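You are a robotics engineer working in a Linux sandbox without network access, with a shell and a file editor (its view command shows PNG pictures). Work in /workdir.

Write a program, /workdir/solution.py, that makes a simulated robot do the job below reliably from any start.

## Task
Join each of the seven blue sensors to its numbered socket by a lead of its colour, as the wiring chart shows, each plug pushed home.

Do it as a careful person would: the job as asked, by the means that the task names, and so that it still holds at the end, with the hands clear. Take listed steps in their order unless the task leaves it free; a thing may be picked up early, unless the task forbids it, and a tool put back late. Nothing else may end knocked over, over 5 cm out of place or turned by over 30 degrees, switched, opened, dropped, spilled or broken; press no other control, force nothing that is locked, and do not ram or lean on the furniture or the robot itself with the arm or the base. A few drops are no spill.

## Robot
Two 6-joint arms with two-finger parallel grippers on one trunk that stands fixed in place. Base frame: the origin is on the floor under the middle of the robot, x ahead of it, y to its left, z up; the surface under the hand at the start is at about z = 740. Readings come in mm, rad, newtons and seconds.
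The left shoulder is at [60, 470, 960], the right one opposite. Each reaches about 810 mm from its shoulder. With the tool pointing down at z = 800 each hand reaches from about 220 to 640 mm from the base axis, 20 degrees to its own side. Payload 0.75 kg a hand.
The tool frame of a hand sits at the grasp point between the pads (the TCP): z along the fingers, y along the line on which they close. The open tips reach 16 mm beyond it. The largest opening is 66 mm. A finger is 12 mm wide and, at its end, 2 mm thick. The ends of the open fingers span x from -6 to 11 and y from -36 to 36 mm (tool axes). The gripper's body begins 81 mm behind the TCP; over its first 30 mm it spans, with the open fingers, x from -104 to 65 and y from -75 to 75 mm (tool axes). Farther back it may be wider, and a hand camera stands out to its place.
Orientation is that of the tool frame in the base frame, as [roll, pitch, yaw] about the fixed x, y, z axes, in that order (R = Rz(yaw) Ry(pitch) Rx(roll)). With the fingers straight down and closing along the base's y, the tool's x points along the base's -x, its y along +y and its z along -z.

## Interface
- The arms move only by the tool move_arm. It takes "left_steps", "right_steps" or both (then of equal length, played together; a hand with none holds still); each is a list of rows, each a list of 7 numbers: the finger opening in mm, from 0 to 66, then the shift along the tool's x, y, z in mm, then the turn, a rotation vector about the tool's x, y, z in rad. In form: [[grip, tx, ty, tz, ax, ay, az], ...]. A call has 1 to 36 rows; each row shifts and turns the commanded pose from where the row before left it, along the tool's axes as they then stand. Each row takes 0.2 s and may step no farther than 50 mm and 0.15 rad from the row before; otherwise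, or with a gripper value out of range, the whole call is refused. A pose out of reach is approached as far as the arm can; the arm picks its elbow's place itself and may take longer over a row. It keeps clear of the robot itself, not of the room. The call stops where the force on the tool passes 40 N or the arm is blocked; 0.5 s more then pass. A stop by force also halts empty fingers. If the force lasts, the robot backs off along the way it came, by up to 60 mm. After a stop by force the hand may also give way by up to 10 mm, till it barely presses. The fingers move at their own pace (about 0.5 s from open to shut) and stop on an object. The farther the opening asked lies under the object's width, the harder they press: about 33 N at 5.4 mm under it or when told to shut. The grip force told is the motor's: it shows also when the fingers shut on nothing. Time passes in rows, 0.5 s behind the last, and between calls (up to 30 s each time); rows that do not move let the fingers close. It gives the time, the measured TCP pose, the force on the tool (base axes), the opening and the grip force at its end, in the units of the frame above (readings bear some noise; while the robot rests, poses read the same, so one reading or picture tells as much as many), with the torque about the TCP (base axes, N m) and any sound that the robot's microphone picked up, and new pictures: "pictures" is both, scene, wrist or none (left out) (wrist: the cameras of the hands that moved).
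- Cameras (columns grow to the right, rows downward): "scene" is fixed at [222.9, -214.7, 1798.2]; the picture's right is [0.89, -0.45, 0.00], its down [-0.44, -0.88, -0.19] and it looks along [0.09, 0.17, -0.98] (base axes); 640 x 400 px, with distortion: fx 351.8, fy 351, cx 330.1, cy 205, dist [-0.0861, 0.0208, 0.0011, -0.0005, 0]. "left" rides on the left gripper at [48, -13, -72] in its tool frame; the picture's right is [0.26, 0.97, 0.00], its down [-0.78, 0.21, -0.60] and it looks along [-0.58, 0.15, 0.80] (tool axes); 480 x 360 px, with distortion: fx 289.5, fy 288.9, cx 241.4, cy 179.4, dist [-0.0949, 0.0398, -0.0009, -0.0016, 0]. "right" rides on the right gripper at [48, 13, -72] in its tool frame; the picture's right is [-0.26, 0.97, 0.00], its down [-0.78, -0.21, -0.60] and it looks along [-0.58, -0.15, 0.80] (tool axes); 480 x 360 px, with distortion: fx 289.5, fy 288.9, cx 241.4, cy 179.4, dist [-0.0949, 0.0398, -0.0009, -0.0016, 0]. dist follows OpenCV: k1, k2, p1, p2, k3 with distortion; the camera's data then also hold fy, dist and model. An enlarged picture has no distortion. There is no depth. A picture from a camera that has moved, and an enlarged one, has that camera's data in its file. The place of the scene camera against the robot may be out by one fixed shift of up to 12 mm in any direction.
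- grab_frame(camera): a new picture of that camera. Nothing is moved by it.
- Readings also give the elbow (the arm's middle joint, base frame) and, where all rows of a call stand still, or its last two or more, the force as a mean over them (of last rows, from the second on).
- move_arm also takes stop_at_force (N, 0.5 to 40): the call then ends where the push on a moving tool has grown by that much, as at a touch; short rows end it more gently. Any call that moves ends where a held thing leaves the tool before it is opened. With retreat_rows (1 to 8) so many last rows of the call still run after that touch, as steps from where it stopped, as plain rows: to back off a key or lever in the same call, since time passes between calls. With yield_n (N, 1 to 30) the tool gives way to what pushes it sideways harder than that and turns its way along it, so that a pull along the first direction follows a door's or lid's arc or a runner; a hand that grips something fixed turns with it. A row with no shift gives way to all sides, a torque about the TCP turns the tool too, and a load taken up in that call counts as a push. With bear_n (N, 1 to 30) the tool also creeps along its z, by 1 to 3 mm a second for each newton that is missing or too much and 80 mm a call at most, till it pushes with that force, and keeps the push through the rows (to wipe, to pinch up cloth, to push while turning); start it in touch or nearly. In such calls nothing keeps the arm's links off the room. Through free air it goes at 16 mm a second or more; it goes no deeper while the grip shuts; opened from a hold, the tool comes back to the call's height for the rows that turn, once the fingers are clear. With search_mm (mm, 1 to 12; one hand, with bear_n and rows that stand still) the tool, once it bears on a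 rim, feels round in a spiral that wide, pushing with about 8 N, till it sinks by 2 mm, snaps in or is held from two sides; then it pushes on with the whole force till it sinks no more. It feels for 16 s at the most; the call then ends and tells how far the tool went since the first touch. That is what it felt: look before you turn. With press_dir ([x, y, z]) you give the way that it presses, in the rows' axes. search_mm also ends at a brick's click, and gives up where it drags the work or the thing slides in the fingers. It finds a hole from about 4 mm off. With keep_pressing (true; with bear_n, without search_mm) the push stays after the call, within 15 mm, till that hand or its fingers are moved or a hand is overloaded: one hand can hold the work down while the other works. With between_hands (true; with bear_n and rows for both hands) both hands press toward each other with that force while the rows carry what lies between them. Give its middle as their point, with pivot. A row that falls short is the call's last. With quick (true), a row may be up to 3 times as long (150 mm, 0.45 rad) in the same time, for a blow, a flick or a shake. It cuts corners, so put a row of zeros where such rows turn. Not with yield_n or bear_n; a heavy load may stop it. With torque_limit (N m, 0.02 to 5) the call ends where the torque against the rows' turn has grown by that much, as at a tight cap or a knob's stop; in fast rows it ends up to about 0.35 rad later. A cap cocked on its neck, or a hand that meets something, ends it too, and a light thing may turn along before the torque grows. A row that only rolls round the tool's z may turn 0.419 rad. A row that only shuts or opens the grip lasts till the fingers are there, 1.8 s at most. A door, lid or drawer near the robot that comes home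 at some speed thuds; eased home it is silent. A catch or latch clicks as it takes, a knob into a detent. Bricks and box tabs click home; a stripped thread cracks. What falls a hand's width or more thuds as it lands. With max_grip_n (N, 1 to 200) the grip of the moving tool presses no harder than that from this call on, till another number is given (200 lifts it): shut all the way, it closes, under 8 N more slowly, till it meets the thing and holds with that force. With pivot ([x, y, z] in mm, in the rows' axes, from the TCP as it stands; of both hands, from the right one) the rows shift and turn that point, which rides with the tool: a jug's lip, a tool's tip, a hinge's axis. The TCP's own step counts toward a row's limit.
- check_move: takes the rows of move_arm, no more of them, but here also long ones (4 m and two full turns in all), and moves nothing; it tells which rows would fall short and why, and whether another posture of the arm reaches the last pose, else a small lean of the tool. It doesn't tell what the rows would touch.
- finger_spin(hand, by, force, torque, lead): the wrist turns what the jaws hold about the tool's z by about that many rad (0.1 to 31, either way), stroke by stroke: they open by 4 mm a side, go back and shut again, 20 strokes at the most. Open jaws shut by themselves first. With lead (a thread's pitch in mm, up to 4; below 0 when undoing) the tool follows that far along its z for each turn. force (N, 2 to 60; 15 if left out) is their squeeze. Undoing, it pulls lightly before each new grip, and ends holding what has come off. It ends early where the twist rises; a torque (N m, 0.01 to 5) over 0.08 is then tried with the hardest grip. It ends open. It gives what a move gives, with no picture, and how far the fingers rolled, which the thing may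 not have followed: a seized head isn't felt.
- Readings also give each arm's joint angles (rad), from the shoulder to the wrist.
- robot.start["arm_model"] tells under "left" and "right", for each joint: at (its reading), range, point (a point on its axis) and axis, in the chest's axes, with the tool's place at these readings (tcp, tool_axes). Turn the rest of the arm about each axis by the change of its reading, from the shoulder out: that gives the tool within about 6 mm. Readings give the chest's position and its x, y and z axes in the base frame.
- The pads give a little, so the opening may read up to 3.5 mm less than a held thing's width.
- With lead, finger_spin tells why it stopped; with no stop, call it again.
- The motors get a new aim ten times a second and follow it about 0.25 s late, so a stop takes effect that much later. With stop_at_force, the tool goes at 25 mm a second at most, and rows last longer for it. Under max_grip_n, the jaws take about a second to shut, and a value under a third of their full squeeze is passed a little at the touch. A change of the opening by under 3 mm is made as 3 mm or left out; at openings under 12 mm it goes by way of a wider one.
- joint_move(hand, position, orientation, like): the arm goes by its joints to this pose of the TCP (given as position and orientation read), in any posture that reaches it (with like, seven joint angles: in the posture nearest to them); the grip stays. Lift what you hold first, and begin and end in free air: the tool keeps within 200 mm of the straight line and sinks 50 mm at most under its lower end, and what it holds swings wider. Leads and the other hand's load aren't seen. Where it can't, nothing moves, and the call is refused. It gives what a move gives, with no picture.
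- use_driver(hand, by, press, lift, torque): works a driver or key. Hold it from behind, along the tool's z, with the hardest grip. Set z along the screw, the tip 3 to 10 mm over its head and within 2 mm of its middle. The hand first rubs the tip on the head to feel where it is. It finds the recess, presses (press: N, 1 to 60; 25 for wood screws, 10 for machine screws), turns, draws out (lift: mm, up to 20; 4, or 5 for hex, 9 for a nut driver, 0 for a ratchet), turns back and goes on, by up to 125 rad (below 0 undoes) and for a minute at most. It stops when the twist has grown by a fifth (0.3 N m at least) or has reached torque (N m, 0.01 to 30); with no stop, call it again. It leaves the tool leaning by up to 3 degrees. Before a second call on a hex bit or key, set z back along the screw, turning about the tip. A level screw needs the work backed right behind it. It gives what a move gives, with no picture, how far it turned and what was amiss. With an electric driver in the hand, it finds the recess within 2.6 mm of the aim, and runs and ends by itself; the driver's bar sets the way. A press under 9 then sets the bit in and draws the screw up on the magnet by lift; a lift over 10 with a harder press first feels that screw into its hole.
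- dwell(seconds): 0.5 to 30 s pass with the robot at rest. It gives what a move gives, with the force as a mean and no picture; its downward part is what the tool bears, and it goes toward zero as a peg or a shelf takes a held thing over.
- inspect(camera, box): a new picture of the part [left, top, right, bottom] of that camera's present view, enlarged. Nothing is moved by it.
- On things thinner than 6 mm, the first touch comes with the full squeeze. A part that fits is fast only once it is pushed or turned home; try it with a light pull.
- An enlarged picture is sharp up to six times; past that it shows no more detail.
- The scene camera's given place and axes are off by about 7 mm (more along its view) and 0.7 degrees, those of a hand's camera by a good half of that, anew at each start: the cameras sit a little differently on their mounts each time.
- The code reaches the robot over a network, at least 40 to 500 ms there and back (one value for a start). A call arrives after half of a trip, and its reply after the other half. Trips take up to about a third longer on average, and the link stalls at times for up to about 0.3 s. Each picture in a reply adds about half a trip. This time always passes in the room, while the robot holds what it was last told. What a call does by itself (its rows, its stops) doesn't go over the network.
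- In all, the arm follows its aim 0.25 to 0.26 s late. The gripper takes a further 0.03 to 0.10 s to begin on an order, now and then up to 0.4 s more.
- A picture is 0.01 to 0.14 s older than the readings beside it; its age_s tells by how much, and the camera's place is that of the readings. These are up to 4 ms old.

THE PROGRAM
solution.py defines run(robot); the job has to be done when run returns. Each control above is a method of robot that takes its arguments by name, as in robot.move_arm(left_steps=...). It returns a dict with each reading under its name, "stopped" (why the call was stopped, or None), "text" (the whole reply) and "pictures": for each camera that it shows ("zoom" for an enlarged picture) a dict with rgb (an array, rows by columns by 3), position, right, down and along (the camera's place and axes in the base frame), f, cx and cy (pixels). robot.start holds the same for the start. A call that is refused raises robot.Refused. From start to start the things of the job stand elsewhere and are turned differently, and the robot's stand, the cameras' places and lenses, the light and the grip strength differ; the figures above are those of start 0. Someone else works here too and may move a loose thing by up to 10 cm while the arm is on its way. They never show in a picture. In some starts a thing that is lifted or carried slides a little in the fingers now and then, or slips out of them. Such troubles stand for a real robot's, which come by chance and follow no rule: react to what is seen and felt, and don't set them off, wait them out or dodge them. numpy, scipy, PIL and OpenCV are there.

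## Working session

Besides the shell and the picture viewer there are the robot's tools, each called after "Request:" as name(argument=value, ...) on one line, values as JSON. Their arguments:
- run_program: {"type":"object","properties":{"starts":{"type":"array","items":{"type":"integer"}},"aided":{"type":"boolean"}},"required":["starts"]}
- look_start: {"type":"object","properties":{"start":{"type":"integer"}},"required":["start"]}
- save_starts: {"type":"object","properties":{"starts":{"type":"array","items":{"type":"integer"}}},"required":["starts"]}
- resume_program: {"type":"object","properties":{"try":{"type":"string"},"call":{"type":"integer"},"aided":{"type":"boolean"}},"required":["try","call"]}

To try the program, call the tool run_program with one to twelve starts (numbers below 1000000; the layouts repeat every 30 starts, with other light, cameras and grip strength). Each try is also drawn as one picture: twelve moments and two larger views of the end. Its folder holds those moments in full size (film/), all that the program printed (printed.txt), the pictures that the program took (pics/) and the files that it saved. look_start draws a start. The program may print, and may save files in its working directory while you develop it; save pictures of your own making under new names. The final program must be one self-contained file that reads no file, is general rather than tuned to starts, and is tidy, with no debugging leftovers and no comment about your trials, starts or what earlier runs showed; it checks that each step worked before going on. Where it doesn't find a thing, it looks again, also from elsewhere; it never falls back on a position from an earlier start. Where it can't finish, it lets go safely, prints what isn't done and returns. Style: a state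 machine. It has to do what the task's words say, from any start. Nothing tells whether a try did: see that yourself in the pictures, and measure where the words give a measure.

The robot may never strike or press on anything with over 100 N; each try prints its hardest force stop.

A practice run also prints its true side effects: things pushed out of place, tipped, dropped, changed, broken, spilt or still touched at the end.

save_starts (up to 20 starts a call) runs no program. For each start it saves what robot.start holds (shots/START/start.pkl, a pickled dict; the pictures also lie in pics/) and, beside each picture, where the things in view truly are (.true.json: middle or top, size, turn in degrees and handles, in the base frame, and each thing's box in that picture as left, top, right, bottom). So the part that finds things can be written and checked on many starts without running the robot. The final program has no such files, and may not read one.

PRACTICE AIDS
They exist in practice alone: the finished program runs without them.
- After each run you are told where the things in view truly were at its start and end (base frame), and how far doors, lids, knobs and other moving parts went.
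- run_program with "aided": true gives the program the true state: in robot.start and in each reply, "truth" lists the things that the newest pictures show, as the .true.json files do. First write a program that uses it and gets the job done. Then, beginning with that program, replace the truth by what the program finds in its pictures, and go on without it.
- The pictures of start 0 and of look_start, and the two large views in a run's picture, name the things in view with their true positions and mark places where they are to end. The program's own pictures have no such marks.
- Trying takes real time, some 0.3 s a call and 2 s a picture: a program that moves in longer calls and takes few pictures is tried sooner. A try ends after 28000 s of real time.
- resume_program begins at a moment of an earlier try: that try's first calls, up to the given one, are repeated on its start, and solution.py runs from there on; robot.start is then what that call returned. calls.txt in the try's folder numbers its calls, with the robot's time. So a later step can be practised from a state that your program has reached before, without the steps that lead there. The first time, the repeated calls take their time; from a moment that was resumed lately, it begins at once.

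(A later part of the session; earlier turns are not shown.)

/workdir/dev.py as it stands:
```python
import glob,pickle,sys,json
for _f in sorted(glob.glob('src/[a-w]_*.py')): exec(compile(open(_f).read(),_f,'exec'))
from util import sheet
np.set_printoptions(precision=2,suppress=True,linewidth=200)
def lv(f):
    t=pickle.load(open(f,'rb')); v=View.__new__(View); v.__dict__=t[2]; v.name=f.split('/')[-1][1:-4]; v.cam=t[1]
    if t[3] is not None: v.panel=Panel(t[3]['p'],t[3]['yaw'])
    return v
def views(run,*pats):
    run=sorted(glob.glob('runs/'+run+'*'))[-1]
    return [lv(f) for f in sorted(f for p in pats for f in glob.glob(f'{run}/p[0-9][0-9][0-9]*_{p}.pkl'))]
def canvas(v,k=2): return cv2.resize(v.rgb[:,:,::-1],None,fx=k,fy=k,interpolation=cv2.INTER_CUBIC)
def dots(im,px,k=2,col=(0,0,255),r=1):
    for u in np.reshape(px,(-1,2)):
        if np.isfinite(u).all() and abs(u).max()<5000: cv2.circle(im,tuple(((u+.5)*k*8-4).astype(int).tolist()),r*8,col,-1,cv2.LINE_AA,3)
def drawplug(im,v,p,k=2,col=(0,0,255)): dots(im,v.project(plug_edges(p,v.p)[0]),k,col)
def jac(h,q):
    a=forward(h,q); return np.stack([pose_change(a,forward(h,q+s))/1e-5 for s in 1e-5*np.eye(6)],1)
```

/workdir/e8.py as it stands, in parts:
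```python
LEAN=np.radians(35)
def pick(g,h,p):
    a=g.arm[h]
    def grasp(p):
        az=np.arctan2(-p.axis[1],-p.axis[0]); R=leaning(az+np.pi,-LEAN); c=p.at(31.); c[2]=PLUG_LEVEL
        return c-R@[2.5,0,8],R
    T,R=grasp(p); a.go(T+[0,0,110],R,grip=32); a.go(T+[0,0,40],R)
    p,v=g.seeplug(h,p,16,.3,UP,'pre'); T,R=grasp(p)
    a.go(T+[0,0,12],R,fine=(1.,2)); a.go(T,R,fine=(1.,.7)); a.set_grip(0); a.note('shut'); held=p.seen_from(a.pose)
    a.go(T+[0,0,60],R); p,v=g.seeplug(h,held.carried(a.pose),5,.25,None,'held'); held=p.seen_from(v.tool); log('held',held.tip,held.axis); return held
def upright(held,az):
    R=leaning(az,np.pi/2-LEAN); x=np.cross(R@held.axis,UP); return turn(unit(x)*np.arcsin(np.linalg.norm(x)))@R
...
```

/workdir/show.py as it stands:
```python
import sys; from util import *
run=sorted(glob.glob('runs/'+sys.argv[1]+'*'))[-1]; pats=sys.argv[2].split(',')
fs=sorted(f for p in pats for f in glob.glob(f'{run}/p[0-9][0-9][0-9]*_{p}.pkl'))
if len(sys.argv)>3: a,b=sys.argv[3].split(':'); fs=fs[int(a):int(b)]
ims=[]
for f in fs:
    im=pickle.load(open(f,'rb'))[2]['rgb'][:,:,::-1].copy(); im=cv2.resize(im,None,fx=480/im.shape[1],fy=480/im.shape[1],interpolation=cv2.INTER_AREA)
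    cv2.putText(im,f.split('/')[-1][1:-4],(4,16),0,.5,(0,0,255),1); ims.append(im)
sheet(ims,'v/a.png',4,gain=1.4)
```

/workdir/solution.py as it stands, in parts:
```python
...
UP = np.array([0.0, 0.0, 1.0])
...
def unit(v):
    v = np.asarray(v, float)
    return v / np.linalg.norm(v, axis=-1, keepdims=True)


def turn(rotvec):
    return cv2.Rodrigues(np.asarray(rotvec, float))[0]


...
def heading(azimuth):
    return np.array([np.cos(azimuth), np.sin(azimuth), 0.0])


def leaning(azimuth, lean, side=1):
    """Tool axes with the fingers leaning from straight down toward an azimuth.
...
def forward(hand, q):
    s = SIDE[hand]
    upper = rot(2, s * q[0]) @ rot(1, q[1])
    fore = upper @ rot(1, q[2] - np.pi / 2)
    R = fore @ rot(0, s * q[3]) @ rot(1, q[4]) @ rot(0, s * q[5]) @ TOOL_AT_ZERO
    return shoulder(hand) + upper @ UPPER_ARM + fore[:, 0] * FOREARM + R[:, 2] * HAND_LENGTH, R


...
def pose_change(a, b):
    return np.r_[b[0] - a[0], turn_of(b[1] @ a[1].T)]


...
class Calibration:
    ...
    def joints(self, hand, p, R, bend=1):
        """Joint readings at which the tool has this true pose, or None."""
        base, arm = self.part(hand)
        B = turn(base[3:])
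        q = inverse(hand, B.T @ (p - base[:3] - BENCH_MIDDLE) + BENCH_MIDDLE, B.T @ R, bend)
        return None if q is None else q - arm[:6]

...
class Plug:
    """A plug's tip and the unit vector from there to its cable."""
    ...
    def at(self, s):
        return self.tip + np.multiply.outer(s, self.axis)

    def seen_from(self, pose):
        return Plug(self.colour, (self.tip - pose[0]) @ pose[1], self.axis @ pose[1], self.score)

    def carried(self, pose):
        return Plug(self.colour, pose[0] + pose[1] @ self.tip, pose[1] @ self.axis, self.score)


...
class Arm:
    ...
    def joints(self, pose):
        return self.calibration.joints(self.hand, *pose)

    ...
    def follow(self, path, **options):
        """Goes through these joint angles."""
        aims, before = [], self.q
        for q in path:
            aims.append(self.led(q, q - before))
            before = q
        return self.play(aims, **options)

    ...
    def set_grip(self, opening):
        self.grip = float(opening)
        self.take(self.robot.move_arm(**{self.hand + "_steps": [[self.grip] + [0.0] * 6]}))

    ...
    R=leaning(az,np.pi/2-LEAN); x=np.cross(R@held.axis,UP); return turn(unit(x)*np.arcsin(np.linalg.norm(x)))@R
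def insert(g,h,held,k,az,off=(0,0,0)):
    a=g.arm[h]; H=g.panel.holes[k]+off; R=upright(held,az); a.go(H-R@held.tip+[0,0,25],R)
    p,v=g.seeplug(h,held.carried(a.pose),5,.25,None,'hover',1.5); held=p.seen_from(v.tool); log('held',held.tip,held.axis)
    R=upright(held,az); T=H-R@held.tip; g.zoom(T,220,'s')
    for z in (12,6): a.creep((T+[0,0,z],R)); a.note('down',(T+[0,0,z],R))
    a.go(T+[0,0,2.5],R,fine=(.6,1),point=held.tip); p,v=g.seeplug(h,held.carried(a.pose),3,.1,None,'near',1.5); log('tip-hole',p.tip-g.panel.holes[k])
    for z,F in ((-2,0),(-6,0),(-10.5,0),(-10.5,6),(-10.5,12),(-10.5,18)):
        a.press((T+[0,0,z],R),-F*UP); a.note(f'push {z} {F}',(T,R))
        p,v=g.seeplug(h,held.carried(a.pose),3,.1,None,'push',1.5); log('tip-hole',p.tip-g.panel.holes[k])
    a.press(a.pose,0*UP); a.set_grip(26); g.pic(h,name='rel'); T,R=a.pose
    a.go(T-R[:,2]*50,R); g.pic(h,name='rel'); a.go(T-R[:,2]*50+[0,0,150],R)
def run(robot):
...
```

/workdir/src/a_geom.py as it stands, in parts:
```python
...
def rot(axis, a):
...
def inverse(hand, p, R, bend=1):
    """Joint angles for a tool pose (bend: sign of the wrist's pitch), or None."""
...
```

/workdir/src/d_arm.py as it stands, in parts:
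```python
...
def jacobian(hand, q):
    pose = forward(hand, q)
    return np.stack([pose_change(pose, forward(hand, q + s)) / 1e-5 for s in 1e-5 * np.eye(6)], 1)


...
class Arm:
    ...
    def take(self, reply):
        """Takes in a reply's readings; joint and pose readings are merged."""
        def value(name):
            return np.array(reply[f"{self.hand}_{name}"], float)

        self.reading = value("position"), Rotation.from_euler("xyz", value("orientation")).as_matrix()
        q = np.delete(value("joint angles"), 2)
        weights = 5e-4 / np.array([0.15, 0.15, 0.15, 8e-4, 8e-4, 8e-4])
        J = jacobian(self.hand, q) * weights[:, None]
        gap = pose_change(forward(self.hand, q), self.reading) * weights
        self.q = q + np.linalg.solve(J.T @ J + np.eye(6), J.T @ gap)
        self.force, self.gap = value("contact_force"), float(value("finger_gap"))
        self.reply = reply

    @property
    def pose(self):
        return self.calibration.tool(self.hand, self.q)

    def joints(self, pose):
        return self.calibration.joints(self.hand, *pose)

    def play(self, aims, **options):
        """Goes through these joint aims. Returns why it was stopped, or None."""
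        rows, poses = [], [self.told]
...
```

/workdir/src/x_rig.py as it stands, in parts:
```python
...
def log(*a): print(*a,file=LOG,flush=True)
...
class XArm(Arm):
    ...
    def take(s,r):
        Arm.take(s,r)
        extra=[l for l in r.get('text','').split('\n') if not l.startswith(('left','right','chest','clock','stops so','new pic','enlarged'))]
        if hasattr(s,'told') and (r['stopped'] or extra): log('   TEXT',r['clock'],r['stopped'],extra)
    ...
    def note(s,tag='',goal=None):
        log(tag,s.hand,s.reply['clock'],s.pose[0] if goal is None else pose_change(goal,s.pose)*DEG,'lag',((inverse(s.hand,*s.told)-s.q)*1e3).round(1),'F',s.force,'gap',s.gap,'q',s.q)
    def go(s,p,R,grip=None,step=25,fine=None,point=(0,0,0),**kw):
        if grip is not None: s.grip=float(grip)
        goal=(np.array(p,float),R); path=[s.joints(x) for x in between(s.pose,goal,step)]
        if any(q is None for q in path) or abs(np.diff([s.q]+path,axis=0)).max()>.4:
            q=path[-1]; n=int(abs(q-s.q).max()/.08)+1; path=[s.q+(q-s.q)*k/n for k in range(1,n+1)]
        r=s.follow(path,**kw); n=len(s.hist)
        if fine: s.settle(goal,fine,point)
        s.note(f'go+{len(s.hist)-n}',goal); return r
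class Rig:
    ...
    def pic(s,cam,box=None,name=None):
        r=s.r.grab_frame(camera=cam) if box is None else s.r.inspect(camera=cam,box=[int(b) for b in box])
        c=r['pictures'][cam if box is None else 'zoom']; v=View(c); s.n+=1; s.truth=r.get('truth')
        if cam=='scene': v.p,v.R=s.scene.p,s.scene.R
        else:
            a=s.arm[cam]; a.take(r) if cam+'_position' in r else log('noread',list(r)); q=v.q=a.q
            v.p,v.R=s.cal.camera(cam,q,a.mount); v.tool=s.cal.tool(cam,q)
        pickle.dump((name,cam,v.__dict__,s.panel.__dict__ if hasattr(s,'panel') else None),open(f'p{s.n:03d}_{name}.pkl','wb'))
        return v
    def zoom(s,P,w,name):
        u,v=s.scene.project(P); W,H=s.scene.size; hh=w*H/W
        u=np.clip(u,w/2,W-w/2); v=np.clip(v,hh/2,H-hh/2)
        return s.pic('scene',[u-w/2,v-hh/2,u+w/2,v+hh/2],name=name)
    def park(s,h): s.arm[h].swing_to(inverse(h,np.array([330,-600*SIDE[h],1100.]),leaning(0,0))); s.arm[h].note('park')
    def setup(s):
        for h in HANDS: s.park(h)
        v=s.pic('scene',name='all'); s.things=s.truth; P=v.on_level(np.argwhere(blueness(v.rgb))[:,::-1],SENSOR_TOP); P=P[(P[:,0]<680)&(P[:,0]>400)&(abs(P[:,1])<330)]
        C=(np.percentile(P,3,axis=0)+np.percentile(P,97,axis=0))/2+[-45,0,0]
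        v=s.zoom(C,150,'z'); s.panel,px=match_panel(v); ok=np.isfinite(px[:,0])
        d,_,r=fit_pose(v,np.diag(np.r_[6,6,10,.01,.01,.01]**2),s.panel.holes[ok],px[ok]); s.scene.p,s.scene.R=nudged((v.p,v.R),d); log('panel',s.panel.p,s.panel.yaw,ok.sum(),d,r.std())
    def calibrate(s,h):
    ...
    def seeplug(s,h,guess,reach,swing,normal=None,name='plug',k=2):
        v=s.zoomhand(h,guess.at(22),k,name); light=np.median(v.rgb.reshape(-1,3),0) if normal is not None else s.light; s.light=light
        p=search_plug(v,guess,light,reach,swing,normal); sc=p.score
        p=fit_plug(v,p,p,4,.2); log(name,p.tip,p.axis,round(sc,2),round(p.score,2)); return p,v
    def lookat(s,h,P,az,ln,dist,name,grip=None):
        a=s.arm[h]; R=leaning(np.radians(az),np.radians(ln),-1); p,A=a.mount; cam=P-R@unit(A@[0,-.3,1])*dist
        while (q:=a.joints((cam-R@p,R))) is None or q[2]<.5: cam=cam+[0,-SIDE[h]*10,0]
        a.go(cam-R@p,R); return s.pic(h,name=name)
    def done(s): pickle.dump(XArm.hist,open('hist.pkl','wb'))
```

View /workdir/v/a.png

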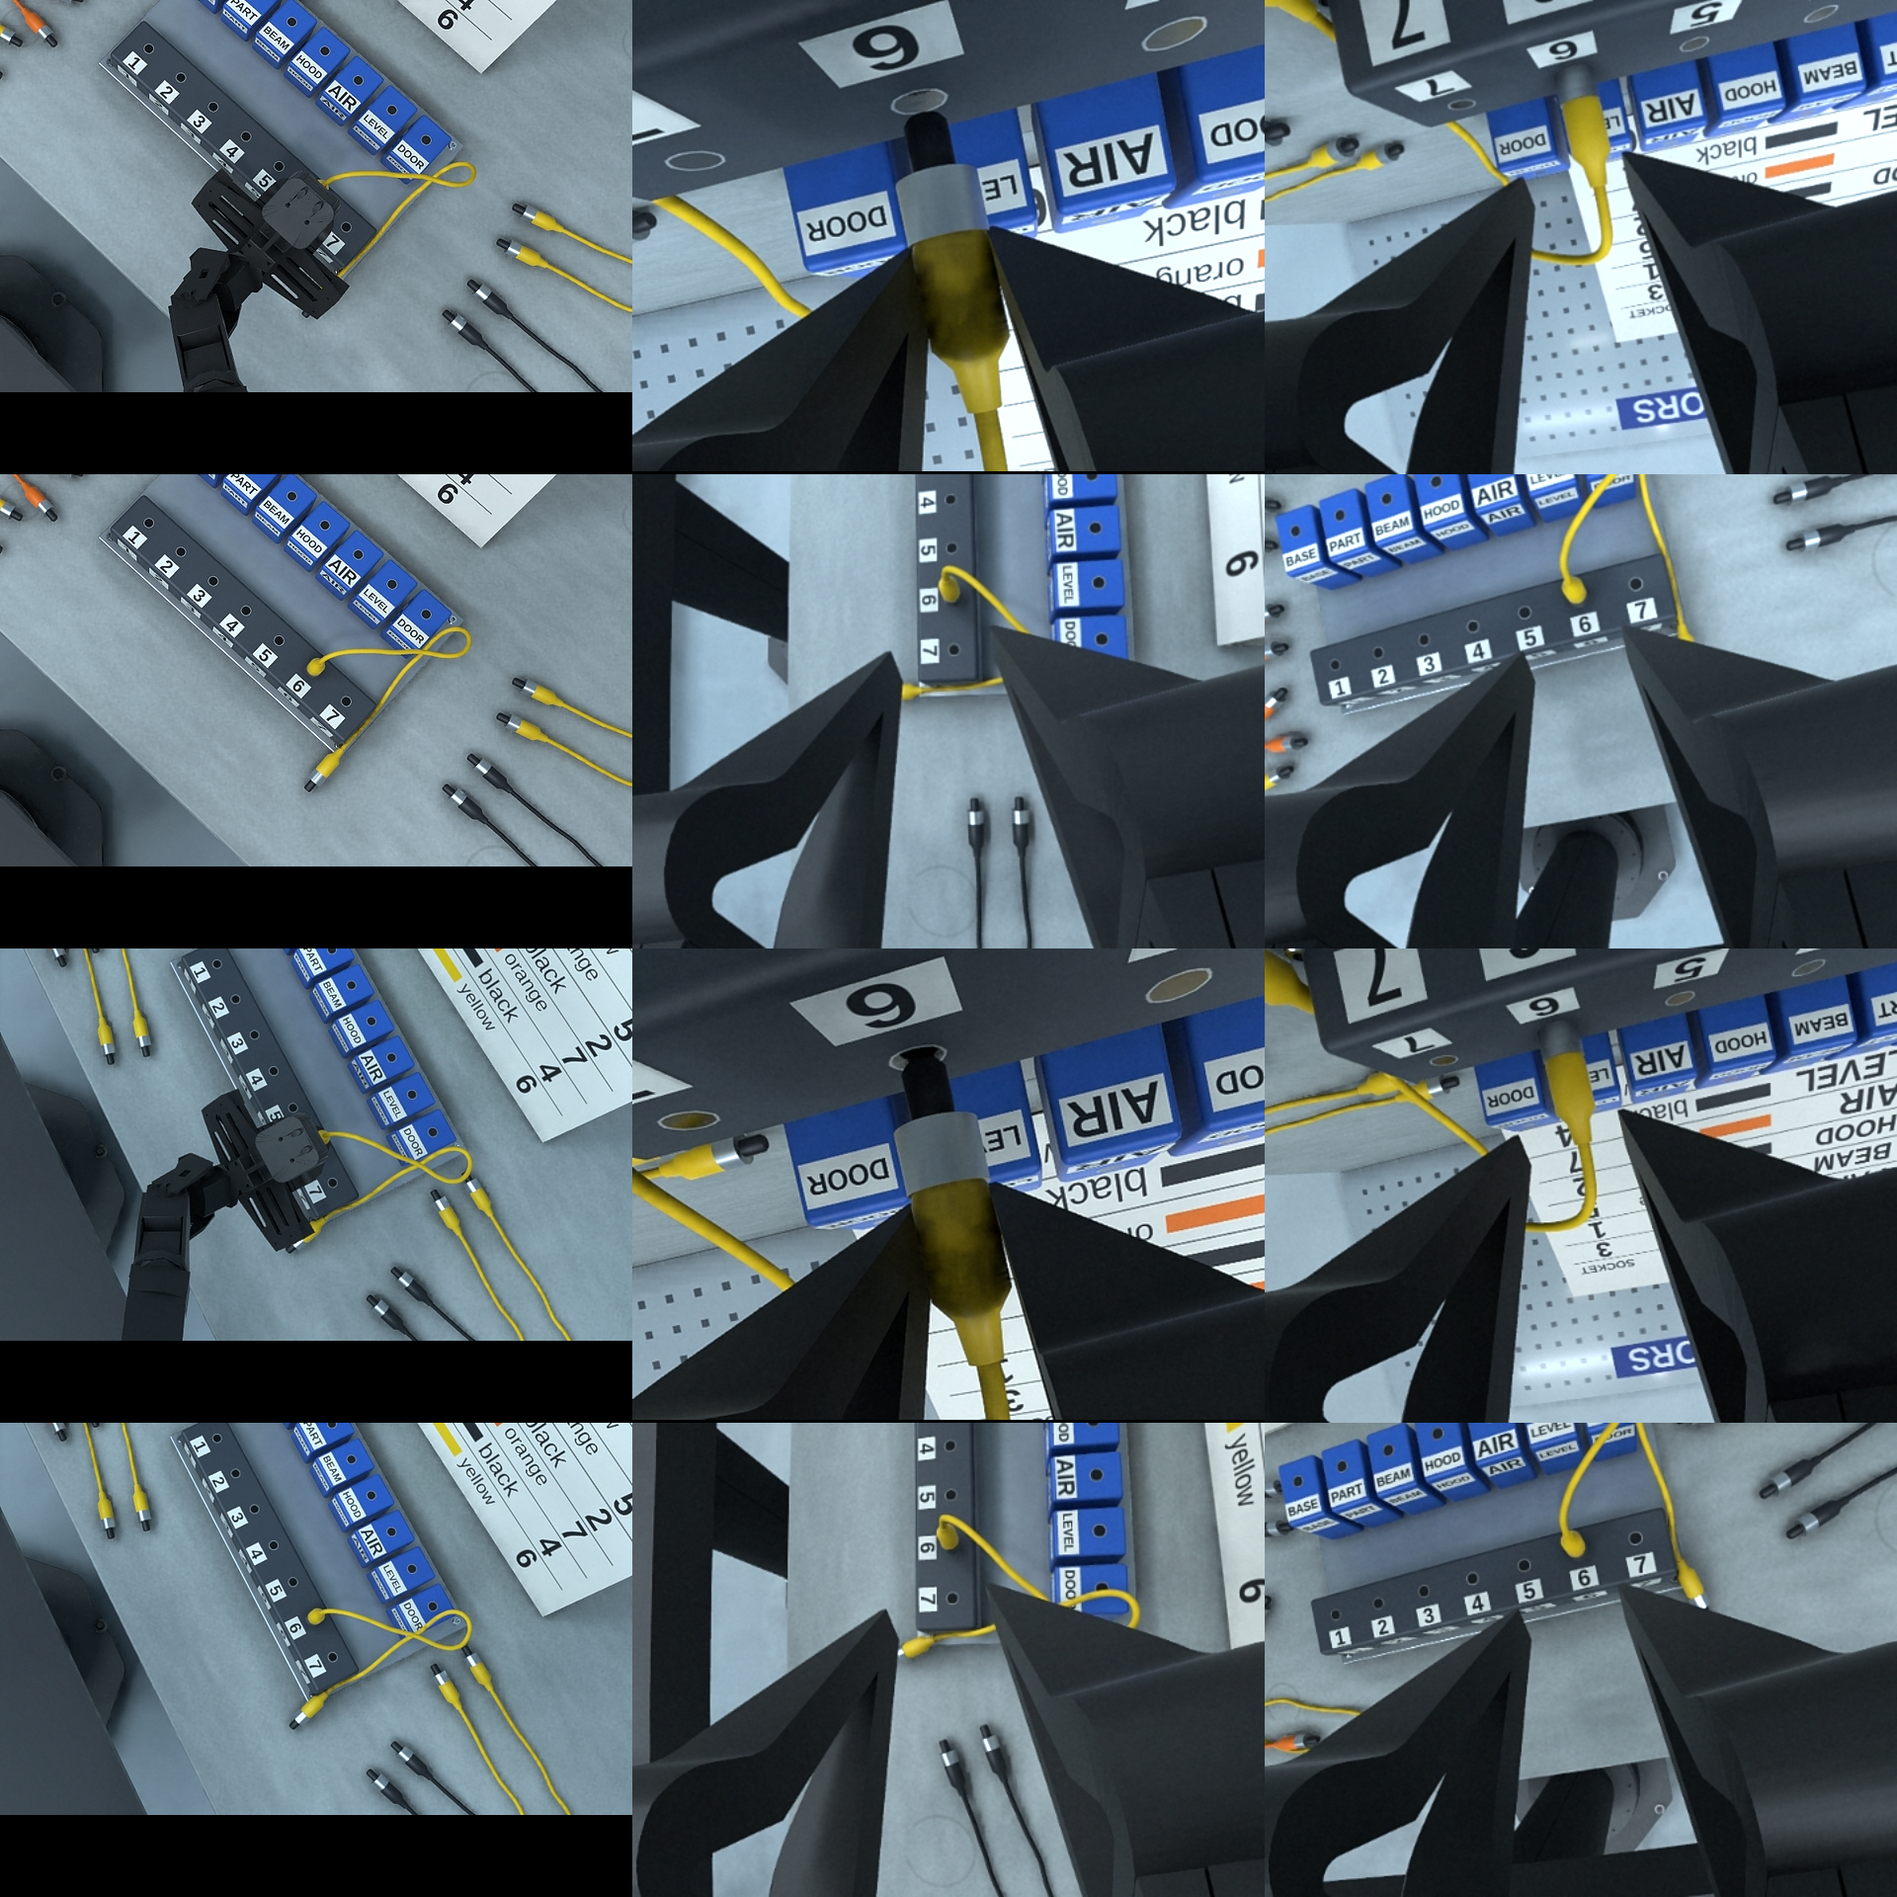

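```bash
cd /workdir; python - <<'E'
s=open('src/x_rig.py').read()
s=s.replace("a.take(r) if cam+'_position' in r else log('noread',list(r)); q=v.q=a.q","p,R=a.mount; Rt=v.R@R.T; q=v.q=a.merged(a.q,(v.p-Rt@p,Rt))")
open('src/x_rig.py','w').write(s)
s=open('src/d_arm.py').read()
a=s.index('        q = np.delete(value("joint angles"), 2)'); b=s.index('        self.force, self.gap')
s=s[:a]+'        self.q = self.merged(np.delete(value("joint angles"), 2), self.reading)\n'+s[b:]
s=s.replace('''    @property
    def pose(self):''','''    def merged(self, q, pose):
        """The joint angles that best agree with a reading of them and one of the tool's pose."""
        weights = 5e-4 / np.array([0.15, 0.15, 0.15, 8e-4, 8e-4, 8e-4])
        J = jacobian(self.hand, q) * weights[:, None]
        gap = pose_change(forward(self.hand, q), pose) * weights
        return q + np.linalg.solve(J.T @ J + np.eye(6), J.T @ gap)

    @property
    def pose(self):''').replace('''        """Takes in a reply's readings; joint and pose readings are merged."""\n''','')
open('src/d_arm.py','w').write(s)
s=open('e8.py').read()
open('e_lib.py','w').write(s[:s.index('def run')].replace("a.go(T+[0,0,60],R); p,v","a.go(T+[0,0,15],R); p,v")+'''
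def things(g): return g.things['things'] if isinstance(g.things,dict) else g.things
def tplug(g,t):
    c=np.array(t['centre'])+g.cal.x[:3]*[1,1,0]; d=heading(np.radians(t['yaw']+90)); d*=np.sign(d[1])*-np.sign(c[1]-g.panel.p[1]); return Plug(t['name'].split()[0],c+d*25.5,-d)
''')
E
cat > e9.py <<'E'
def run(robot):
    g=Rig(robot); g.setup(); h='right'; g.calibrate(h); a=g.arm[h]
    T=[t for t in things(g) if t['name'].endswith('plug') and t['centre'][1]<-100 and t['centre'][0]>320]
    T.sort(key=lambda t:t['centre'][0]); held=pick(g,h,tplug(g,T[1]))
    P,R=a.pose; x=g.panel.p[0]-57.5-75
    for dy in (60,130,200,270,340,410):
        a.go([x,P[1]+dy,765],leaning(np.radians(-90),-LEAN)); g.zoom([x,P[1]+dy-170,740],230,'s')
    a.go([x,P[1]+400,900],leaning(np.radians(-90),-LEAN)); g.zoom([x,P[1]+300,740],230,'s')
    g.lookat('left',np.array([x,P[1]+330,840]),-100,65,450,'s')
    a.go([x,P[1]+330,1000],leaning(np.radians(-90),-LEAN)); g.pic('left',name='s')
    a.go([x,P[1]+300,1000],upright(held,0)); g.pic('left',name='s'); g.zoom([x,P[1]+300,740],230,'s')
    a.go([x,P[1]+300,900],upright(held,0)); g.pic('left',name='s')
    g.done()
E
cat src/[abcd]_*.py src/x_rig.py e_lib.py e9.py > solution.py
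```

```text
(no output)
```

Request:
run_program(starts=[15], aided=true)

```text
start 15: the program ran to its end; ended at 73 s after 48 calls; force stops 0; side effects: io yellow lead1 b is still touched; io yellow lead1 b does not stay where it was left; picture: runs/015_start15/film.png
truly, at the start (base frame, mm): yellow sensor lead middle [339.0, 270.0, 743.0]; yellow plug middle [345.0, 155.0, 747.0], turned 12.0 degrees; yellow plug middle [384.0, 164.0, 747.0], turned -166.0 degrees; yellow sensor lead middle [367.0, -383.0, 743.0]; yellow plug middle [344.0, -269.0, 747.0], turned -180.0 degrees; yellow plug middle [384.0, -268.0, 747.0], turned 2.0 degrees; orange sensor lead middle [417.0, 251.0, 745.0]; orange plug middle [416.0, 137.0, 749.0], turned 53.0 degrees; orange plug middle [458.0, 149.0, 747.0], turned -153.0 degrees; black sensor lead middle [505.0, -500.0, 743.0]; black plug middle [481.0, -386.0, 747.0], turned -179.0 degrees; black plug middle [521.0, -385.0, 747.0], turned 3.0 degrees; orange sensor lead middle [533.0, 251.0, 743.0]; orange plug middle [512.0, 139.0, 747.0], turned -2.0 degrees; orange plug middle [550.0, 135.0, 747.0], turned -177.0 degrees; black sensor lead middle [678.0, 227.0, 743.0]
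truly, at the end (base frame, mm): yellow sensor lead middle [335.0, 273.0, 743.0]; yellow plug middle [345.0, 155.0, 747.0], turned -150.0 degrees; yellow plug middle [380.0, 171.0, 747.0], turned -170.0 degrees; yellow sensor lead middle [339.0, -25.0, 809.0]; yellow plug middle [263.0, -6.0, 632.0], turned -7.0 degrees; yellow plug middle [400.0, 18.0, 885.0], turned -4.0 degrees; orange sensor lead middle [417.0, 251.0, 745.0]; orange plug middle [416.0, 137.0, 749.0], turned 53.0 degrees; orange plug middle [458.0, 149.0, 747.0], turned -153.0 degrees; black sensor lead middle [505.0, -500.0, 743.0]; black plug middle [481.0, -386.0, 747.0], turned -179.0 degrees; black plug middle [521.0, -385.0, 747.0], turned 3.0 degrees; orange sensor lead middle [533.0, 251.0, 743.0]; orange plug middle [512.0, 139.0, 747.0], turned -2.0 degrees; orange plug middle [550.0, 135.0, 747.0], turned -177.0 degrees; black sensor lead middle [678.0, 227.0, 743.0]
```

```bash
cd /workdir; python show.py 015_start15 s
```

```text
(no output)
```

View /workdir/v/a.png

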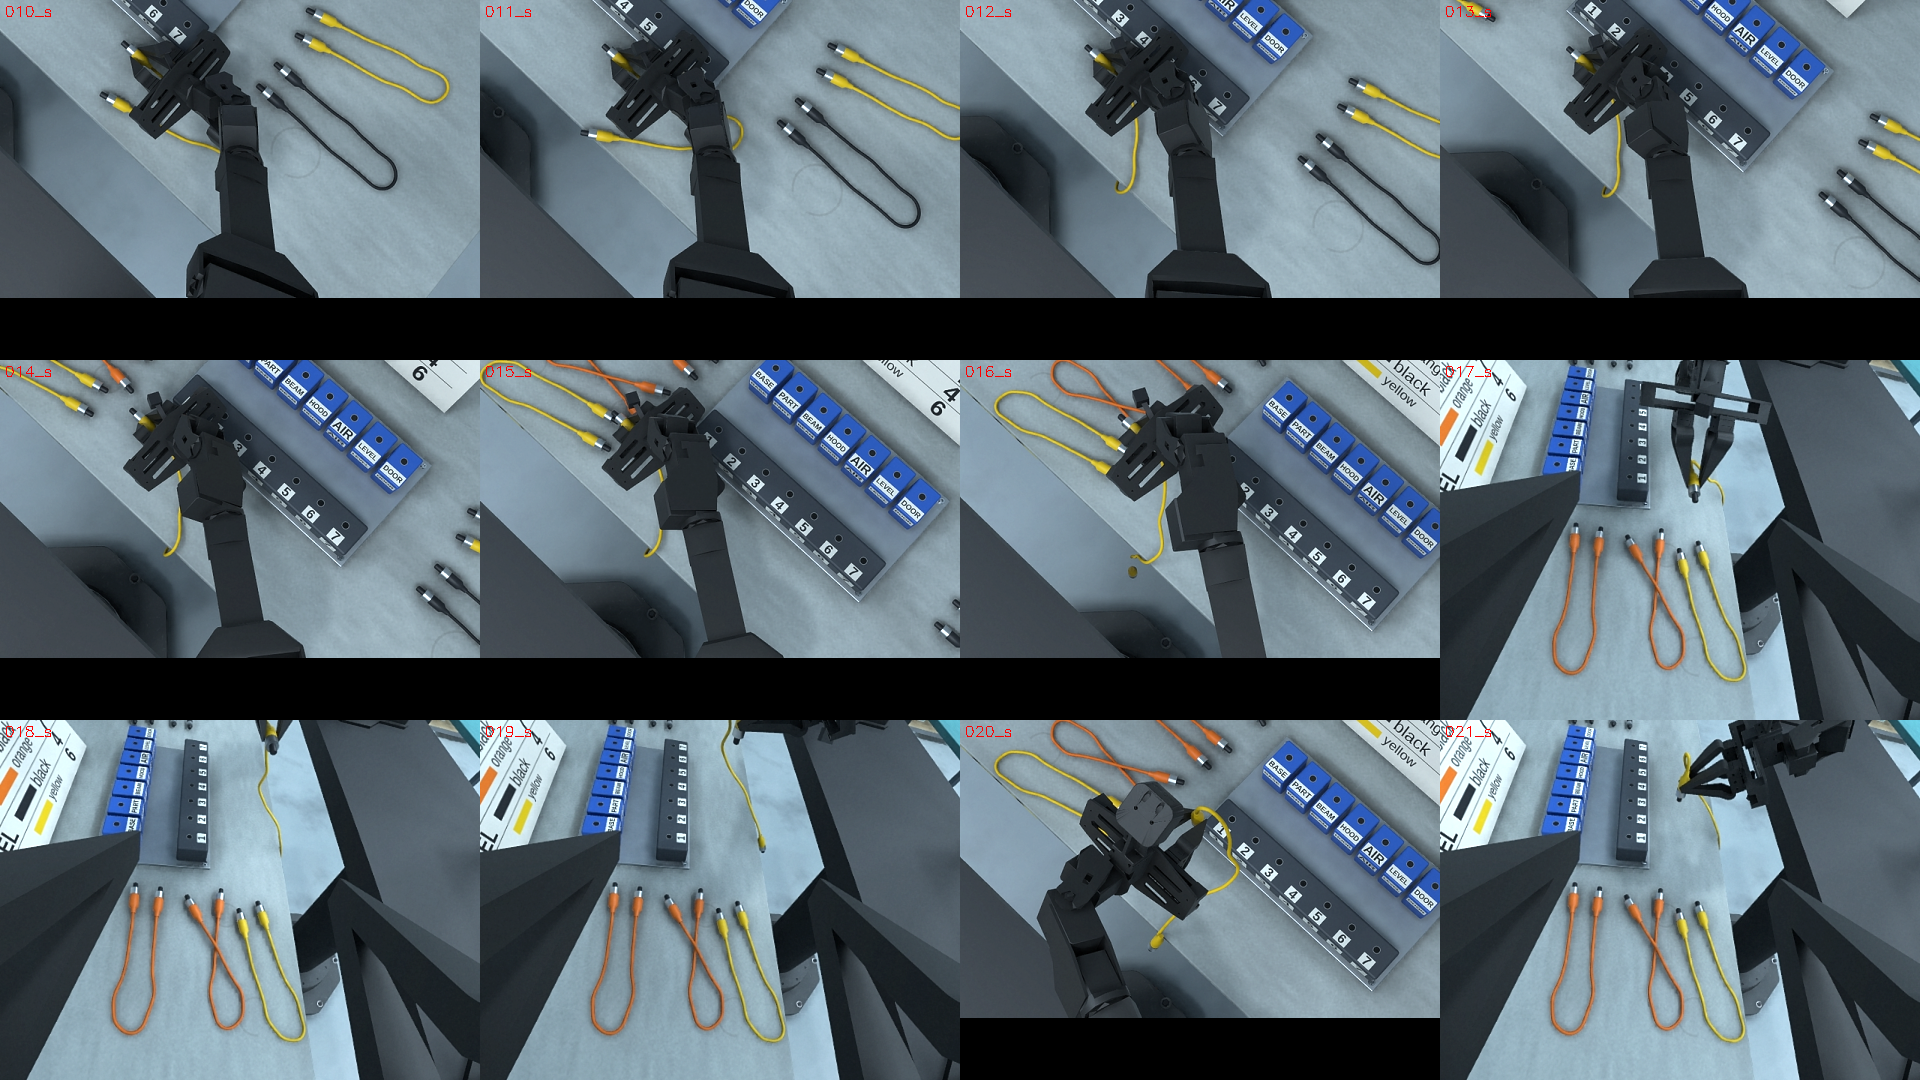

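```bash
cd /workdir; cat >> e_lib.py <<'E'
def jgo(a,p,R,tag='jgo'):
    q=a.joints((np.array(p,float),R)); n=int(abs(q-a.q).max()/.1)+1; a.follow([a.q+(q-a.q)*k/n for k in range(1,n+1)]); a.note(tag,(np.array(p,float),R))
def hanging(g,h,low=800,high=1000):
    g.pic(h,name='look'); T=[t for t in (g.truth['things'] if isinstance(g.truth,dict) else g.truth) if t['name'].endswith('plug') and low<t['centre'][2]<high]
    log(T); t=min(T,key=lambda t:t['centre'][2]); c=np.array(t['centre'])+g.cal.x[:3]*[1,1,0]; return Plug(t['name'].split()[0],c-25.5*UP,UP)
E
cat > e9.py <<'E'
def run(robot):
    g=Rig(robot); g.setup(); g.calibrate('left'); g.park('left'); h='right'; g.calibrate(h); a=g.arm[h]; o=g.arm['left']
    T=[t for t in things(g) if t['name'].endswith('plug') and t['centre'][1]<-100 and t['centre'][0]>320]
    T.sort(key=lambda t:t['centre'][0]); held=pick(g,h,tplug(g,T[1]))
    P,R=a.pose; x=g.panel.p[0]-57.5-70; H=g.panel.holes[5]
    a.go(P+[0,-60,200],R); a.go(P+[30,-60,370],R)
    jgo(a,[x,-170,1130],leaning(np.radians(90),-LEAN))
    o.grip=40.; jgo(o,[x-60,150,930],leaning(np.radians(-70),np.radians(70)))
    for k in range(4): b=hanging(g,'left'); robot.dwell(seconds=.8)
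    b,v=g.seeplug('left',b,15,.5,None,'look')
    R=leaning(np.radians(-70),np.radians(70)); C=b.at(66.)-R[:,2]*6
    o.go(C-R[:,2]*50,R,grip=30); b,v=g.seeplug('left',b,15,.5,None,'look',1.3); C=b.at(66.)-R[:,2]*6
    o.go(C,R,fine=(1.5,2)); g.pic('left',name='look'); o.set_grip(0); o.note('cable'); g.pic('left',name='look')
    Ru=upright(held,0.); jgo(a,H+[-40,0,220],Ru); g.zoom(H,260,'s'); g.pic('left',name='look')
    o.go([x,H[1]+150,900],R); insert(g,h,held,5,0.,up=60); g.zoom(H,260,'s')
    g.pic('left',name='look')
    R2=leaning(np.radians(45),np.radians(55)); jgo(a,np.array([x,H[1]+150,865])-R2[:,2]*100,R2); b=hanging(g,h,820,950); b,v=g.seeplug(h,b,15,.5,None,'look')
    R2=leaning(np.radians(45),np.radians(55)); w=np.cross(UP,b.axis); R2=turn(unit(w)*np.arcsin(np.linalg.norm(w)))@R2; C=b.at(31.)-R2@[2.5,0,8]
    a.go(C-R2[:,2]*45,R2,grip=32); a.go(C,R2,fine=(1,1)); g.pic(h,name='look'); g.zoom(H,260,'s'); a.set_grip(0); a.note('shut'); held=b.seen_from(a.pose)
    o.set_grip(30); P,R=o.pose; o.go(P-R[:,2]*80,R); g.park('left')
    p,v=g.seeplug(h,held.carried(a.pose),5,.25,None,'held'); held=p.seen_from(v.tool); log('held',held.tip,held.axis)
    S=g.panel.holes[13]; jgo(a,[x+60,S[1],980],upright(held,np.radians(80))); g.zoom(H,260,'s'); a.go(S+[0,0,130],upright(held,np.radians(80)))
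    insert(g,h,held,13,np.radians(80))
    g.park(h); g.zoom(H,260,'s'); g.lookat(h,g.panel.holes[5]+[50,0,100],100,70,400,'s'); g.lookat(h,g.panel.holes[5]+[50,0,100],0,60,400,'s')
    g.done()
E
python - <<'E'
s=open('/workdir/e_lib.py').read()
s=s.replace("off=(0,0,0)):","off=(0,0,0),up=150):").replace("+[0,0,150],R)","+[0,0,up],R)")
s=s.replace("""        p,v=g.seeplug(h,held.carried(a.pose),3,.1,None,'push',1.5); log('tip-hole',p.tip-g.panel.holes[k])\n""","")
open('/workdir/e_lib.py','w').write(s)
E
cat src/[abcd]_*.py src/x_rig.py e_lib.py e9.py > solution.py
```

```text
(no output)
```

Request:
run_program(starts=[15], aided=true)

```text
start 15: the program crashed; ended at 73 s after 37 calls; force stops 0; side effects: io yellow lead1 b is still touched; picture: runs/016_start15/film.png
truly, at the start (base frame, mm): yellow sensor lead middle [339.0, 270.0, 743.0]; yellow plug middle [345.0, 155.0, 747.0], turned 12.0 degrees; yellow plug middle [384.0, 164.0, 747.0], turned -166.0 degrees; yellow sensor lead middle [367.0, -383.0, 743.0]; yellow plug middle [344.0, -269.0, 747.0], turned -180.0 degrees; yellow plug middle [384.0, -268.0, 747.0], turned 2.0 degrees; orange sensor lead middle [417.0, 251.0, 745.0]; orange plug middle [416.0, 137.0, 749.0], turned 53.0 degrees; orange plug middle [458.0, 149.0, 747.0], turned -153.0 degrees; black sensor lead middle [505.0, -500.0, 743.0]; black plug middle [481.0, -386.0, 747.0], turned -179.0 degrees; black plug middle [521.0, -385.0, 747.0], turned 3.0 degrees; orange sensor lead middle [533.0, 251.0, 743.0]; orange plug middle [512.0, 139.0, 747.0], turned -2.0 degrees; orange plug middle [550.0, 135.0, 747.0], turned -177.0 degrees; black sensor lead middle [678.0, 227.0, 743.0]
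truly, at the end (base frame, mm): yellow sensor lead middle [339.0, 270.0, 743.0]; yellow plug middle [345.0, 155.0, 747.0], turned 12.0 degrees; yellow plug middle [384.0, 164.0, 747.0], turned -166.0 degrees; yellow sensor lead middle [420.0, -382.0, 973.0]; yellow plug middle [398.0, -351.0, 776.0], turned 85.0 degrees; yellow plug middle [413.0, -331.0, 1129.0], turned -177.0 degrees; orange sensor lead middle [417.0, 251.0, 745.0]; orange plug middle [416.0, 137.0, 749.0], turned 53.0 degrees; orange plug middle [458.0, 149.0, 747.0], turned -153.0 degrees; black sensor lead middle [505.0, -500.0, 743.0]; black plug middle [481.0, -386.0, 747.0], turned -179.0 degrees; black plug middle [521.0, -385.0, 747.0], turned 3.0 degrees; orange sensor lead middle [533.0, 251.0, 743.0]; orange plug middle [512.0, 139.0, 747.0], turned -2.0 degrees; orange plug middle [550.0, 135.0, 747.0], turned -177.0 degrees; black sensor lead middle [678.0, 227.0, 743.0]
Traceback (most recent call last):
  File "solution.py", line 716, in run
    jgo(a,[x,-170,1130],leaning(np.radians(90),-LEAN))
    ~~~^^^^^^^^^^^^^^^^^^^^^^^^^^^^^^^^^^^^^^^^^^^^^^^
  File "solution.py", line 706, in jgo
    q=a.joints((np.array(p,float),R)); n=int(abs(q-a.q).max()/.1)+1; a.follow([a.q+(q-a.q)*k/n for k in range(1,n+1)]); a.note(tag,(np.array(p,float),R))
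                                                 ~^~~~
TypeError: unsupported operand type(s) for -: 'NoneType' and 'float'
```

```bash
cd /workdir; python show.py 016_start15 s,look,hover; ./lg 016_start15 '26,$' 250 | grep -v '^go+0\|^down\|^push -[26]' | sed 's/lag \[[^]]*\]//'
```

```text
[-16.19 -2.03 -2.78 0.11 0.08 -0.53 -1.36 0.44 0.21 2.22 0.65 -1.68 0.37 0.8 2.32 0.28 -0.13 0.02 -0.53 -0.08 -0.07 2.58 -1.49 1.2 2.62 0.68 -0.75 -0.46
 -0.05 0.01]
pre [369.57 -241.93 747.45] [0.01 -1. -0.01] 0.89 1.0
go+2 65.0 [0.49 0.15 -0.16 -0.12 -0.12 0.26]  F [6.3 1. -5.8] gap 32.0 q [0.24 0.54 2.14 1.08 0.69 0.77]
shut 66.2 [369.39 -278.55 752.03]  F [4. 1.3 0.2] gap 13.4 q [0.24 0.54 2.14 1.09 0.69 0.76]
held [368.47 -242.5 761.4] [0.02 -1. -0.02] 0.9 0.86
held [27.25 0.01 25.9] [-0.83 0. -0.55]Traceback (most recent call last):
  File "/workdir/show.py", line 9, in <module>
    sheet(ims,'v/a.png',4,gain=1.4)
    ~~~~~^^^^^^^^^^^^^^^^^^^^^^^^^^
  File "/workdir/util.py", line 18, in sheet
    H=max(i.shape[0] for i in ims);W=max(i.shape[1] for i in ims)
ValueError: max() iterable argument is empty
```

View /workdir/v/a.png

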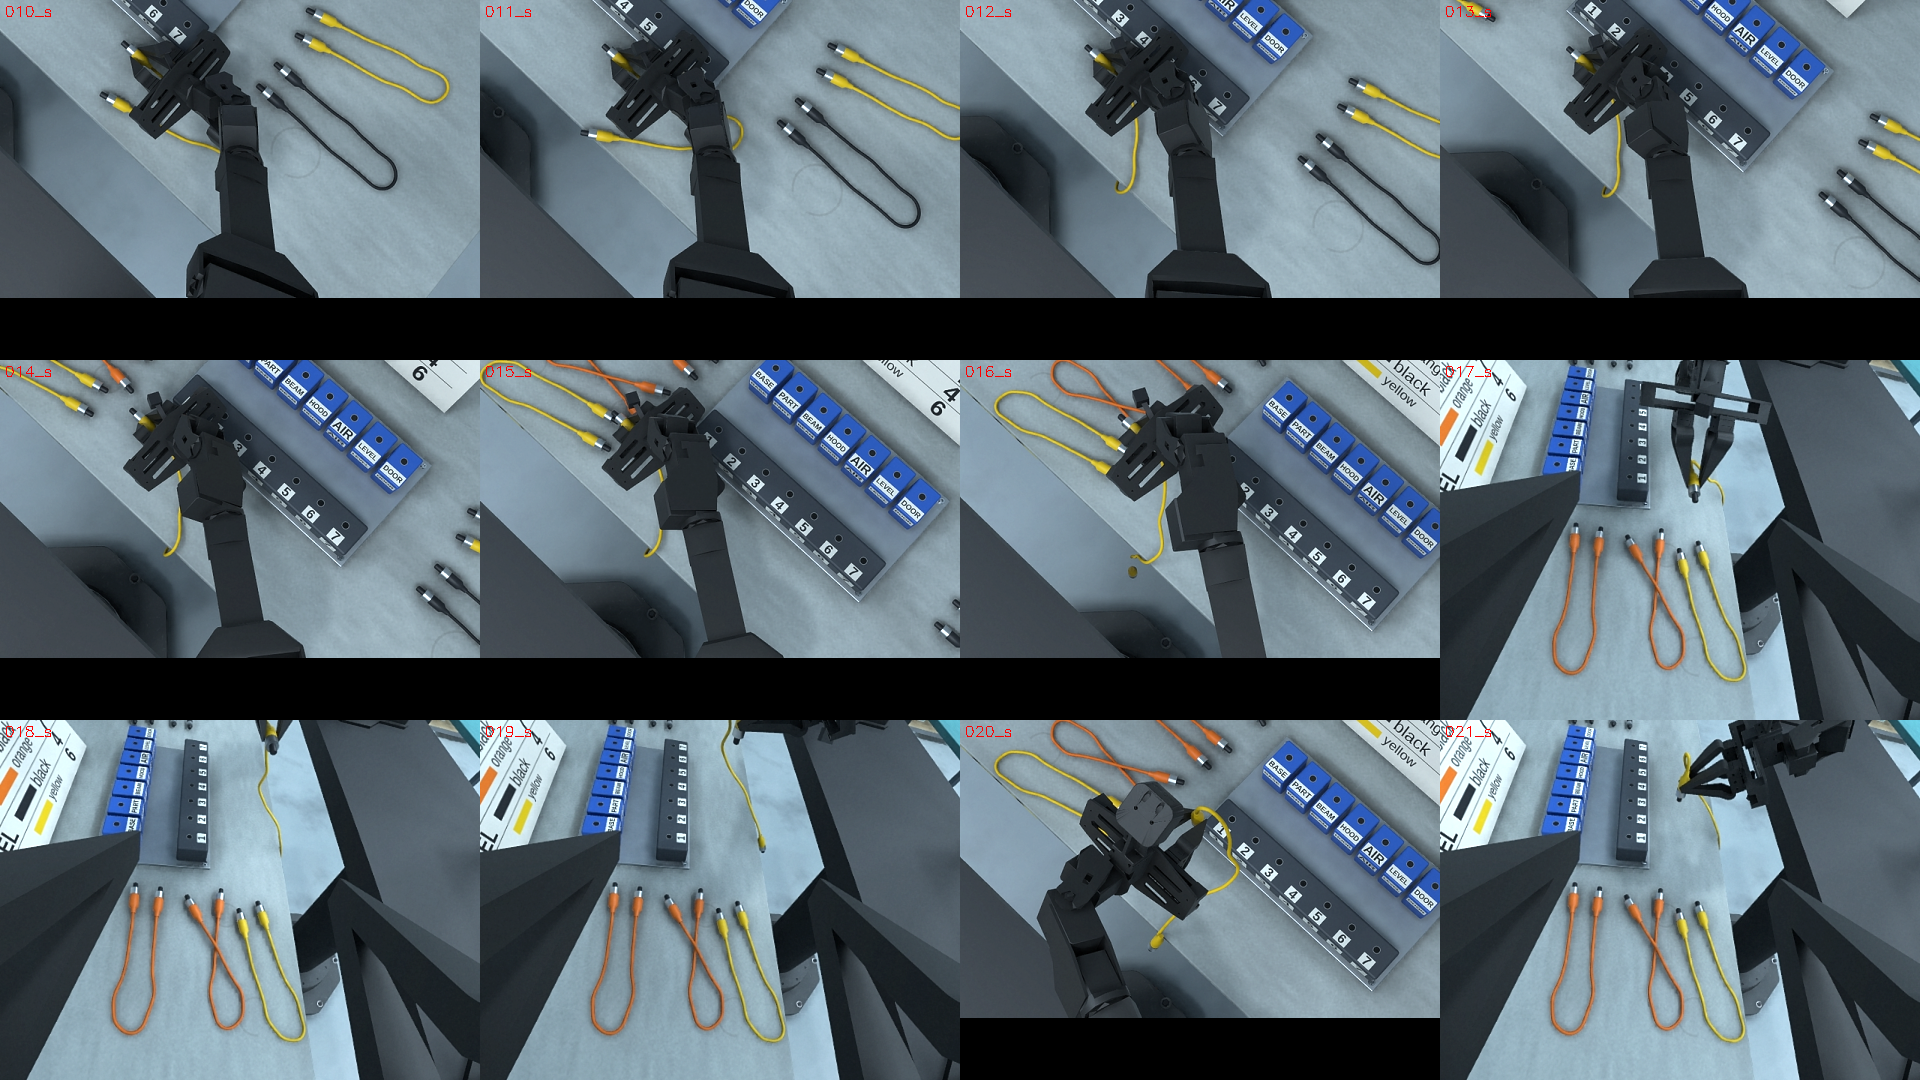

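```bash
cd /workdir; cat > t2.py <<'E'
from dev import *
r=np.radians
def show(n,h,p,R): print(n,inverse(h,np.array(p,float),R))
for s in (1,-1):
    R=leaning(0,r(55))@rot(2,s*np.pi/2); print(s,R@[-.82,0,-.57])
    for p in ([380,-100,1140],[340,-60,1140],[400,-350,1140],[600,-350,1140]): show(p,'right',p,R)
for p in ([300,-250,980],[300,60,980],[340,0,840],[380,-40,840]): show(p,'left',p,leaning(r(-90),r(80)))
for p in ([300,-250,950],[300,60,950]): show(p,'right',p,leaning(r(90),r(55)))
for p in ([585,-232,815],[585,-56,815],[505,-10,815],[505,-270,815]): show(p,'right',p,leaning(r(85),r(55)))
for p in ([470,-270,800],[470,60,800],[390,-270,800],[390,60,800],[330,0,800]): show(p,'right',p,leaning(0,r(55)))
for az in (0,30,60,90,120): show(az,'right',[340,0,810],leaning(r(az),r(55)))
E
python t2.py
```

```text
1 [-0.47 -0.82  0.33]
[380, -100, 1140] [ 1.17  0.14  1.41 -0.92  1.26  2.89]
[340, -60, 1140] [ 1.29  0.23  1.29 -0.93  1.38  2.94]
[400, -350, 1140] [ 0.6  -0.48  2.05 -0.67  0.83  2.44]
[600, -350, 1140] [ 0.31  0.12  1.44 -0.4   0.69  2.07]
-1 [-0.47  0.82  0.33]
[380, -100, 1140] [ 1.17  0.14  1.41 -0.92  1.26 -0.25]
[340, -60, 1140] [ 1.29  0.23  1.29 -0.93  1.38 -0.21]
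[400, -350, 1140] [ 0.6  -0.48  2.05 -0.67  0.83 -0.7 ]
[600, -350, 1140] [ 0.31  0.12  1.44 -0.4   0.69 -1.07]
[300, -250, 980] [ 1.14  0.98  0.8   1.61  0.42 -1.7 ]
[300, 60, 980] [ 0.73  0.22  2.2   2.04  0.97 -2.5 ]
[340, 0, 840] [ 0.77  0.75  1.89  2.21  1.07 -2.74]
[380, -40, 840] [ 0.77  0.85  1.64  2.13  0.98 -2.59]
[300, -250, 950] [ 0.23 -0.12  2.42  1.21  1.02 -2.13]
[300, 60, 950] [ 0.99  0.41  1.66  1.21  0.5  -1.53]
[585, -232, 815] [ 0.15  0.89  1.29  1.15  1.06 -2.  ]
[585, -56, 815] [ 0.46  1.08  0.89  1.1   0.91 -1.63]
[505, -10, 815] [ 0.6   0.91  1.25  1.28  0.72 -1.8 ]
[505, -270, 815] [ 0.09  0.68  1.75  1.25  1.02 -2.28]
[470, -270, 800] [ 0.68  0.52  2.22 -2.18  0.68  2.74]
[470, 60, 800] [ 1.14  1.2   0.71 -1.05  1.03  1.62]
[390, -270, 800] [ 0.88  0.45  2.44 -2.09  0.81  2.87]
[390, 60, 800] [ 1.27  1.06  1.   -1.11  1.06  1.84]
[330, 0, 800] [ 1.35  0.83  1.49 -1.21  1.02  2.15]
0 [ 1.33  0.81  1.48 -1.21  1.02  2.11]
30 [ 1.23  0.65  1.84 -1.84  0.58  2.34]
60 [ 1.03  0.6   1.96  3.1   0.38 -3.11]
90 [ 0.83  0.66  1.82  1.79  0.6  -2.32]
120 [ 0.74  0.82  1.46  1.19  1.04 -2.11]
```

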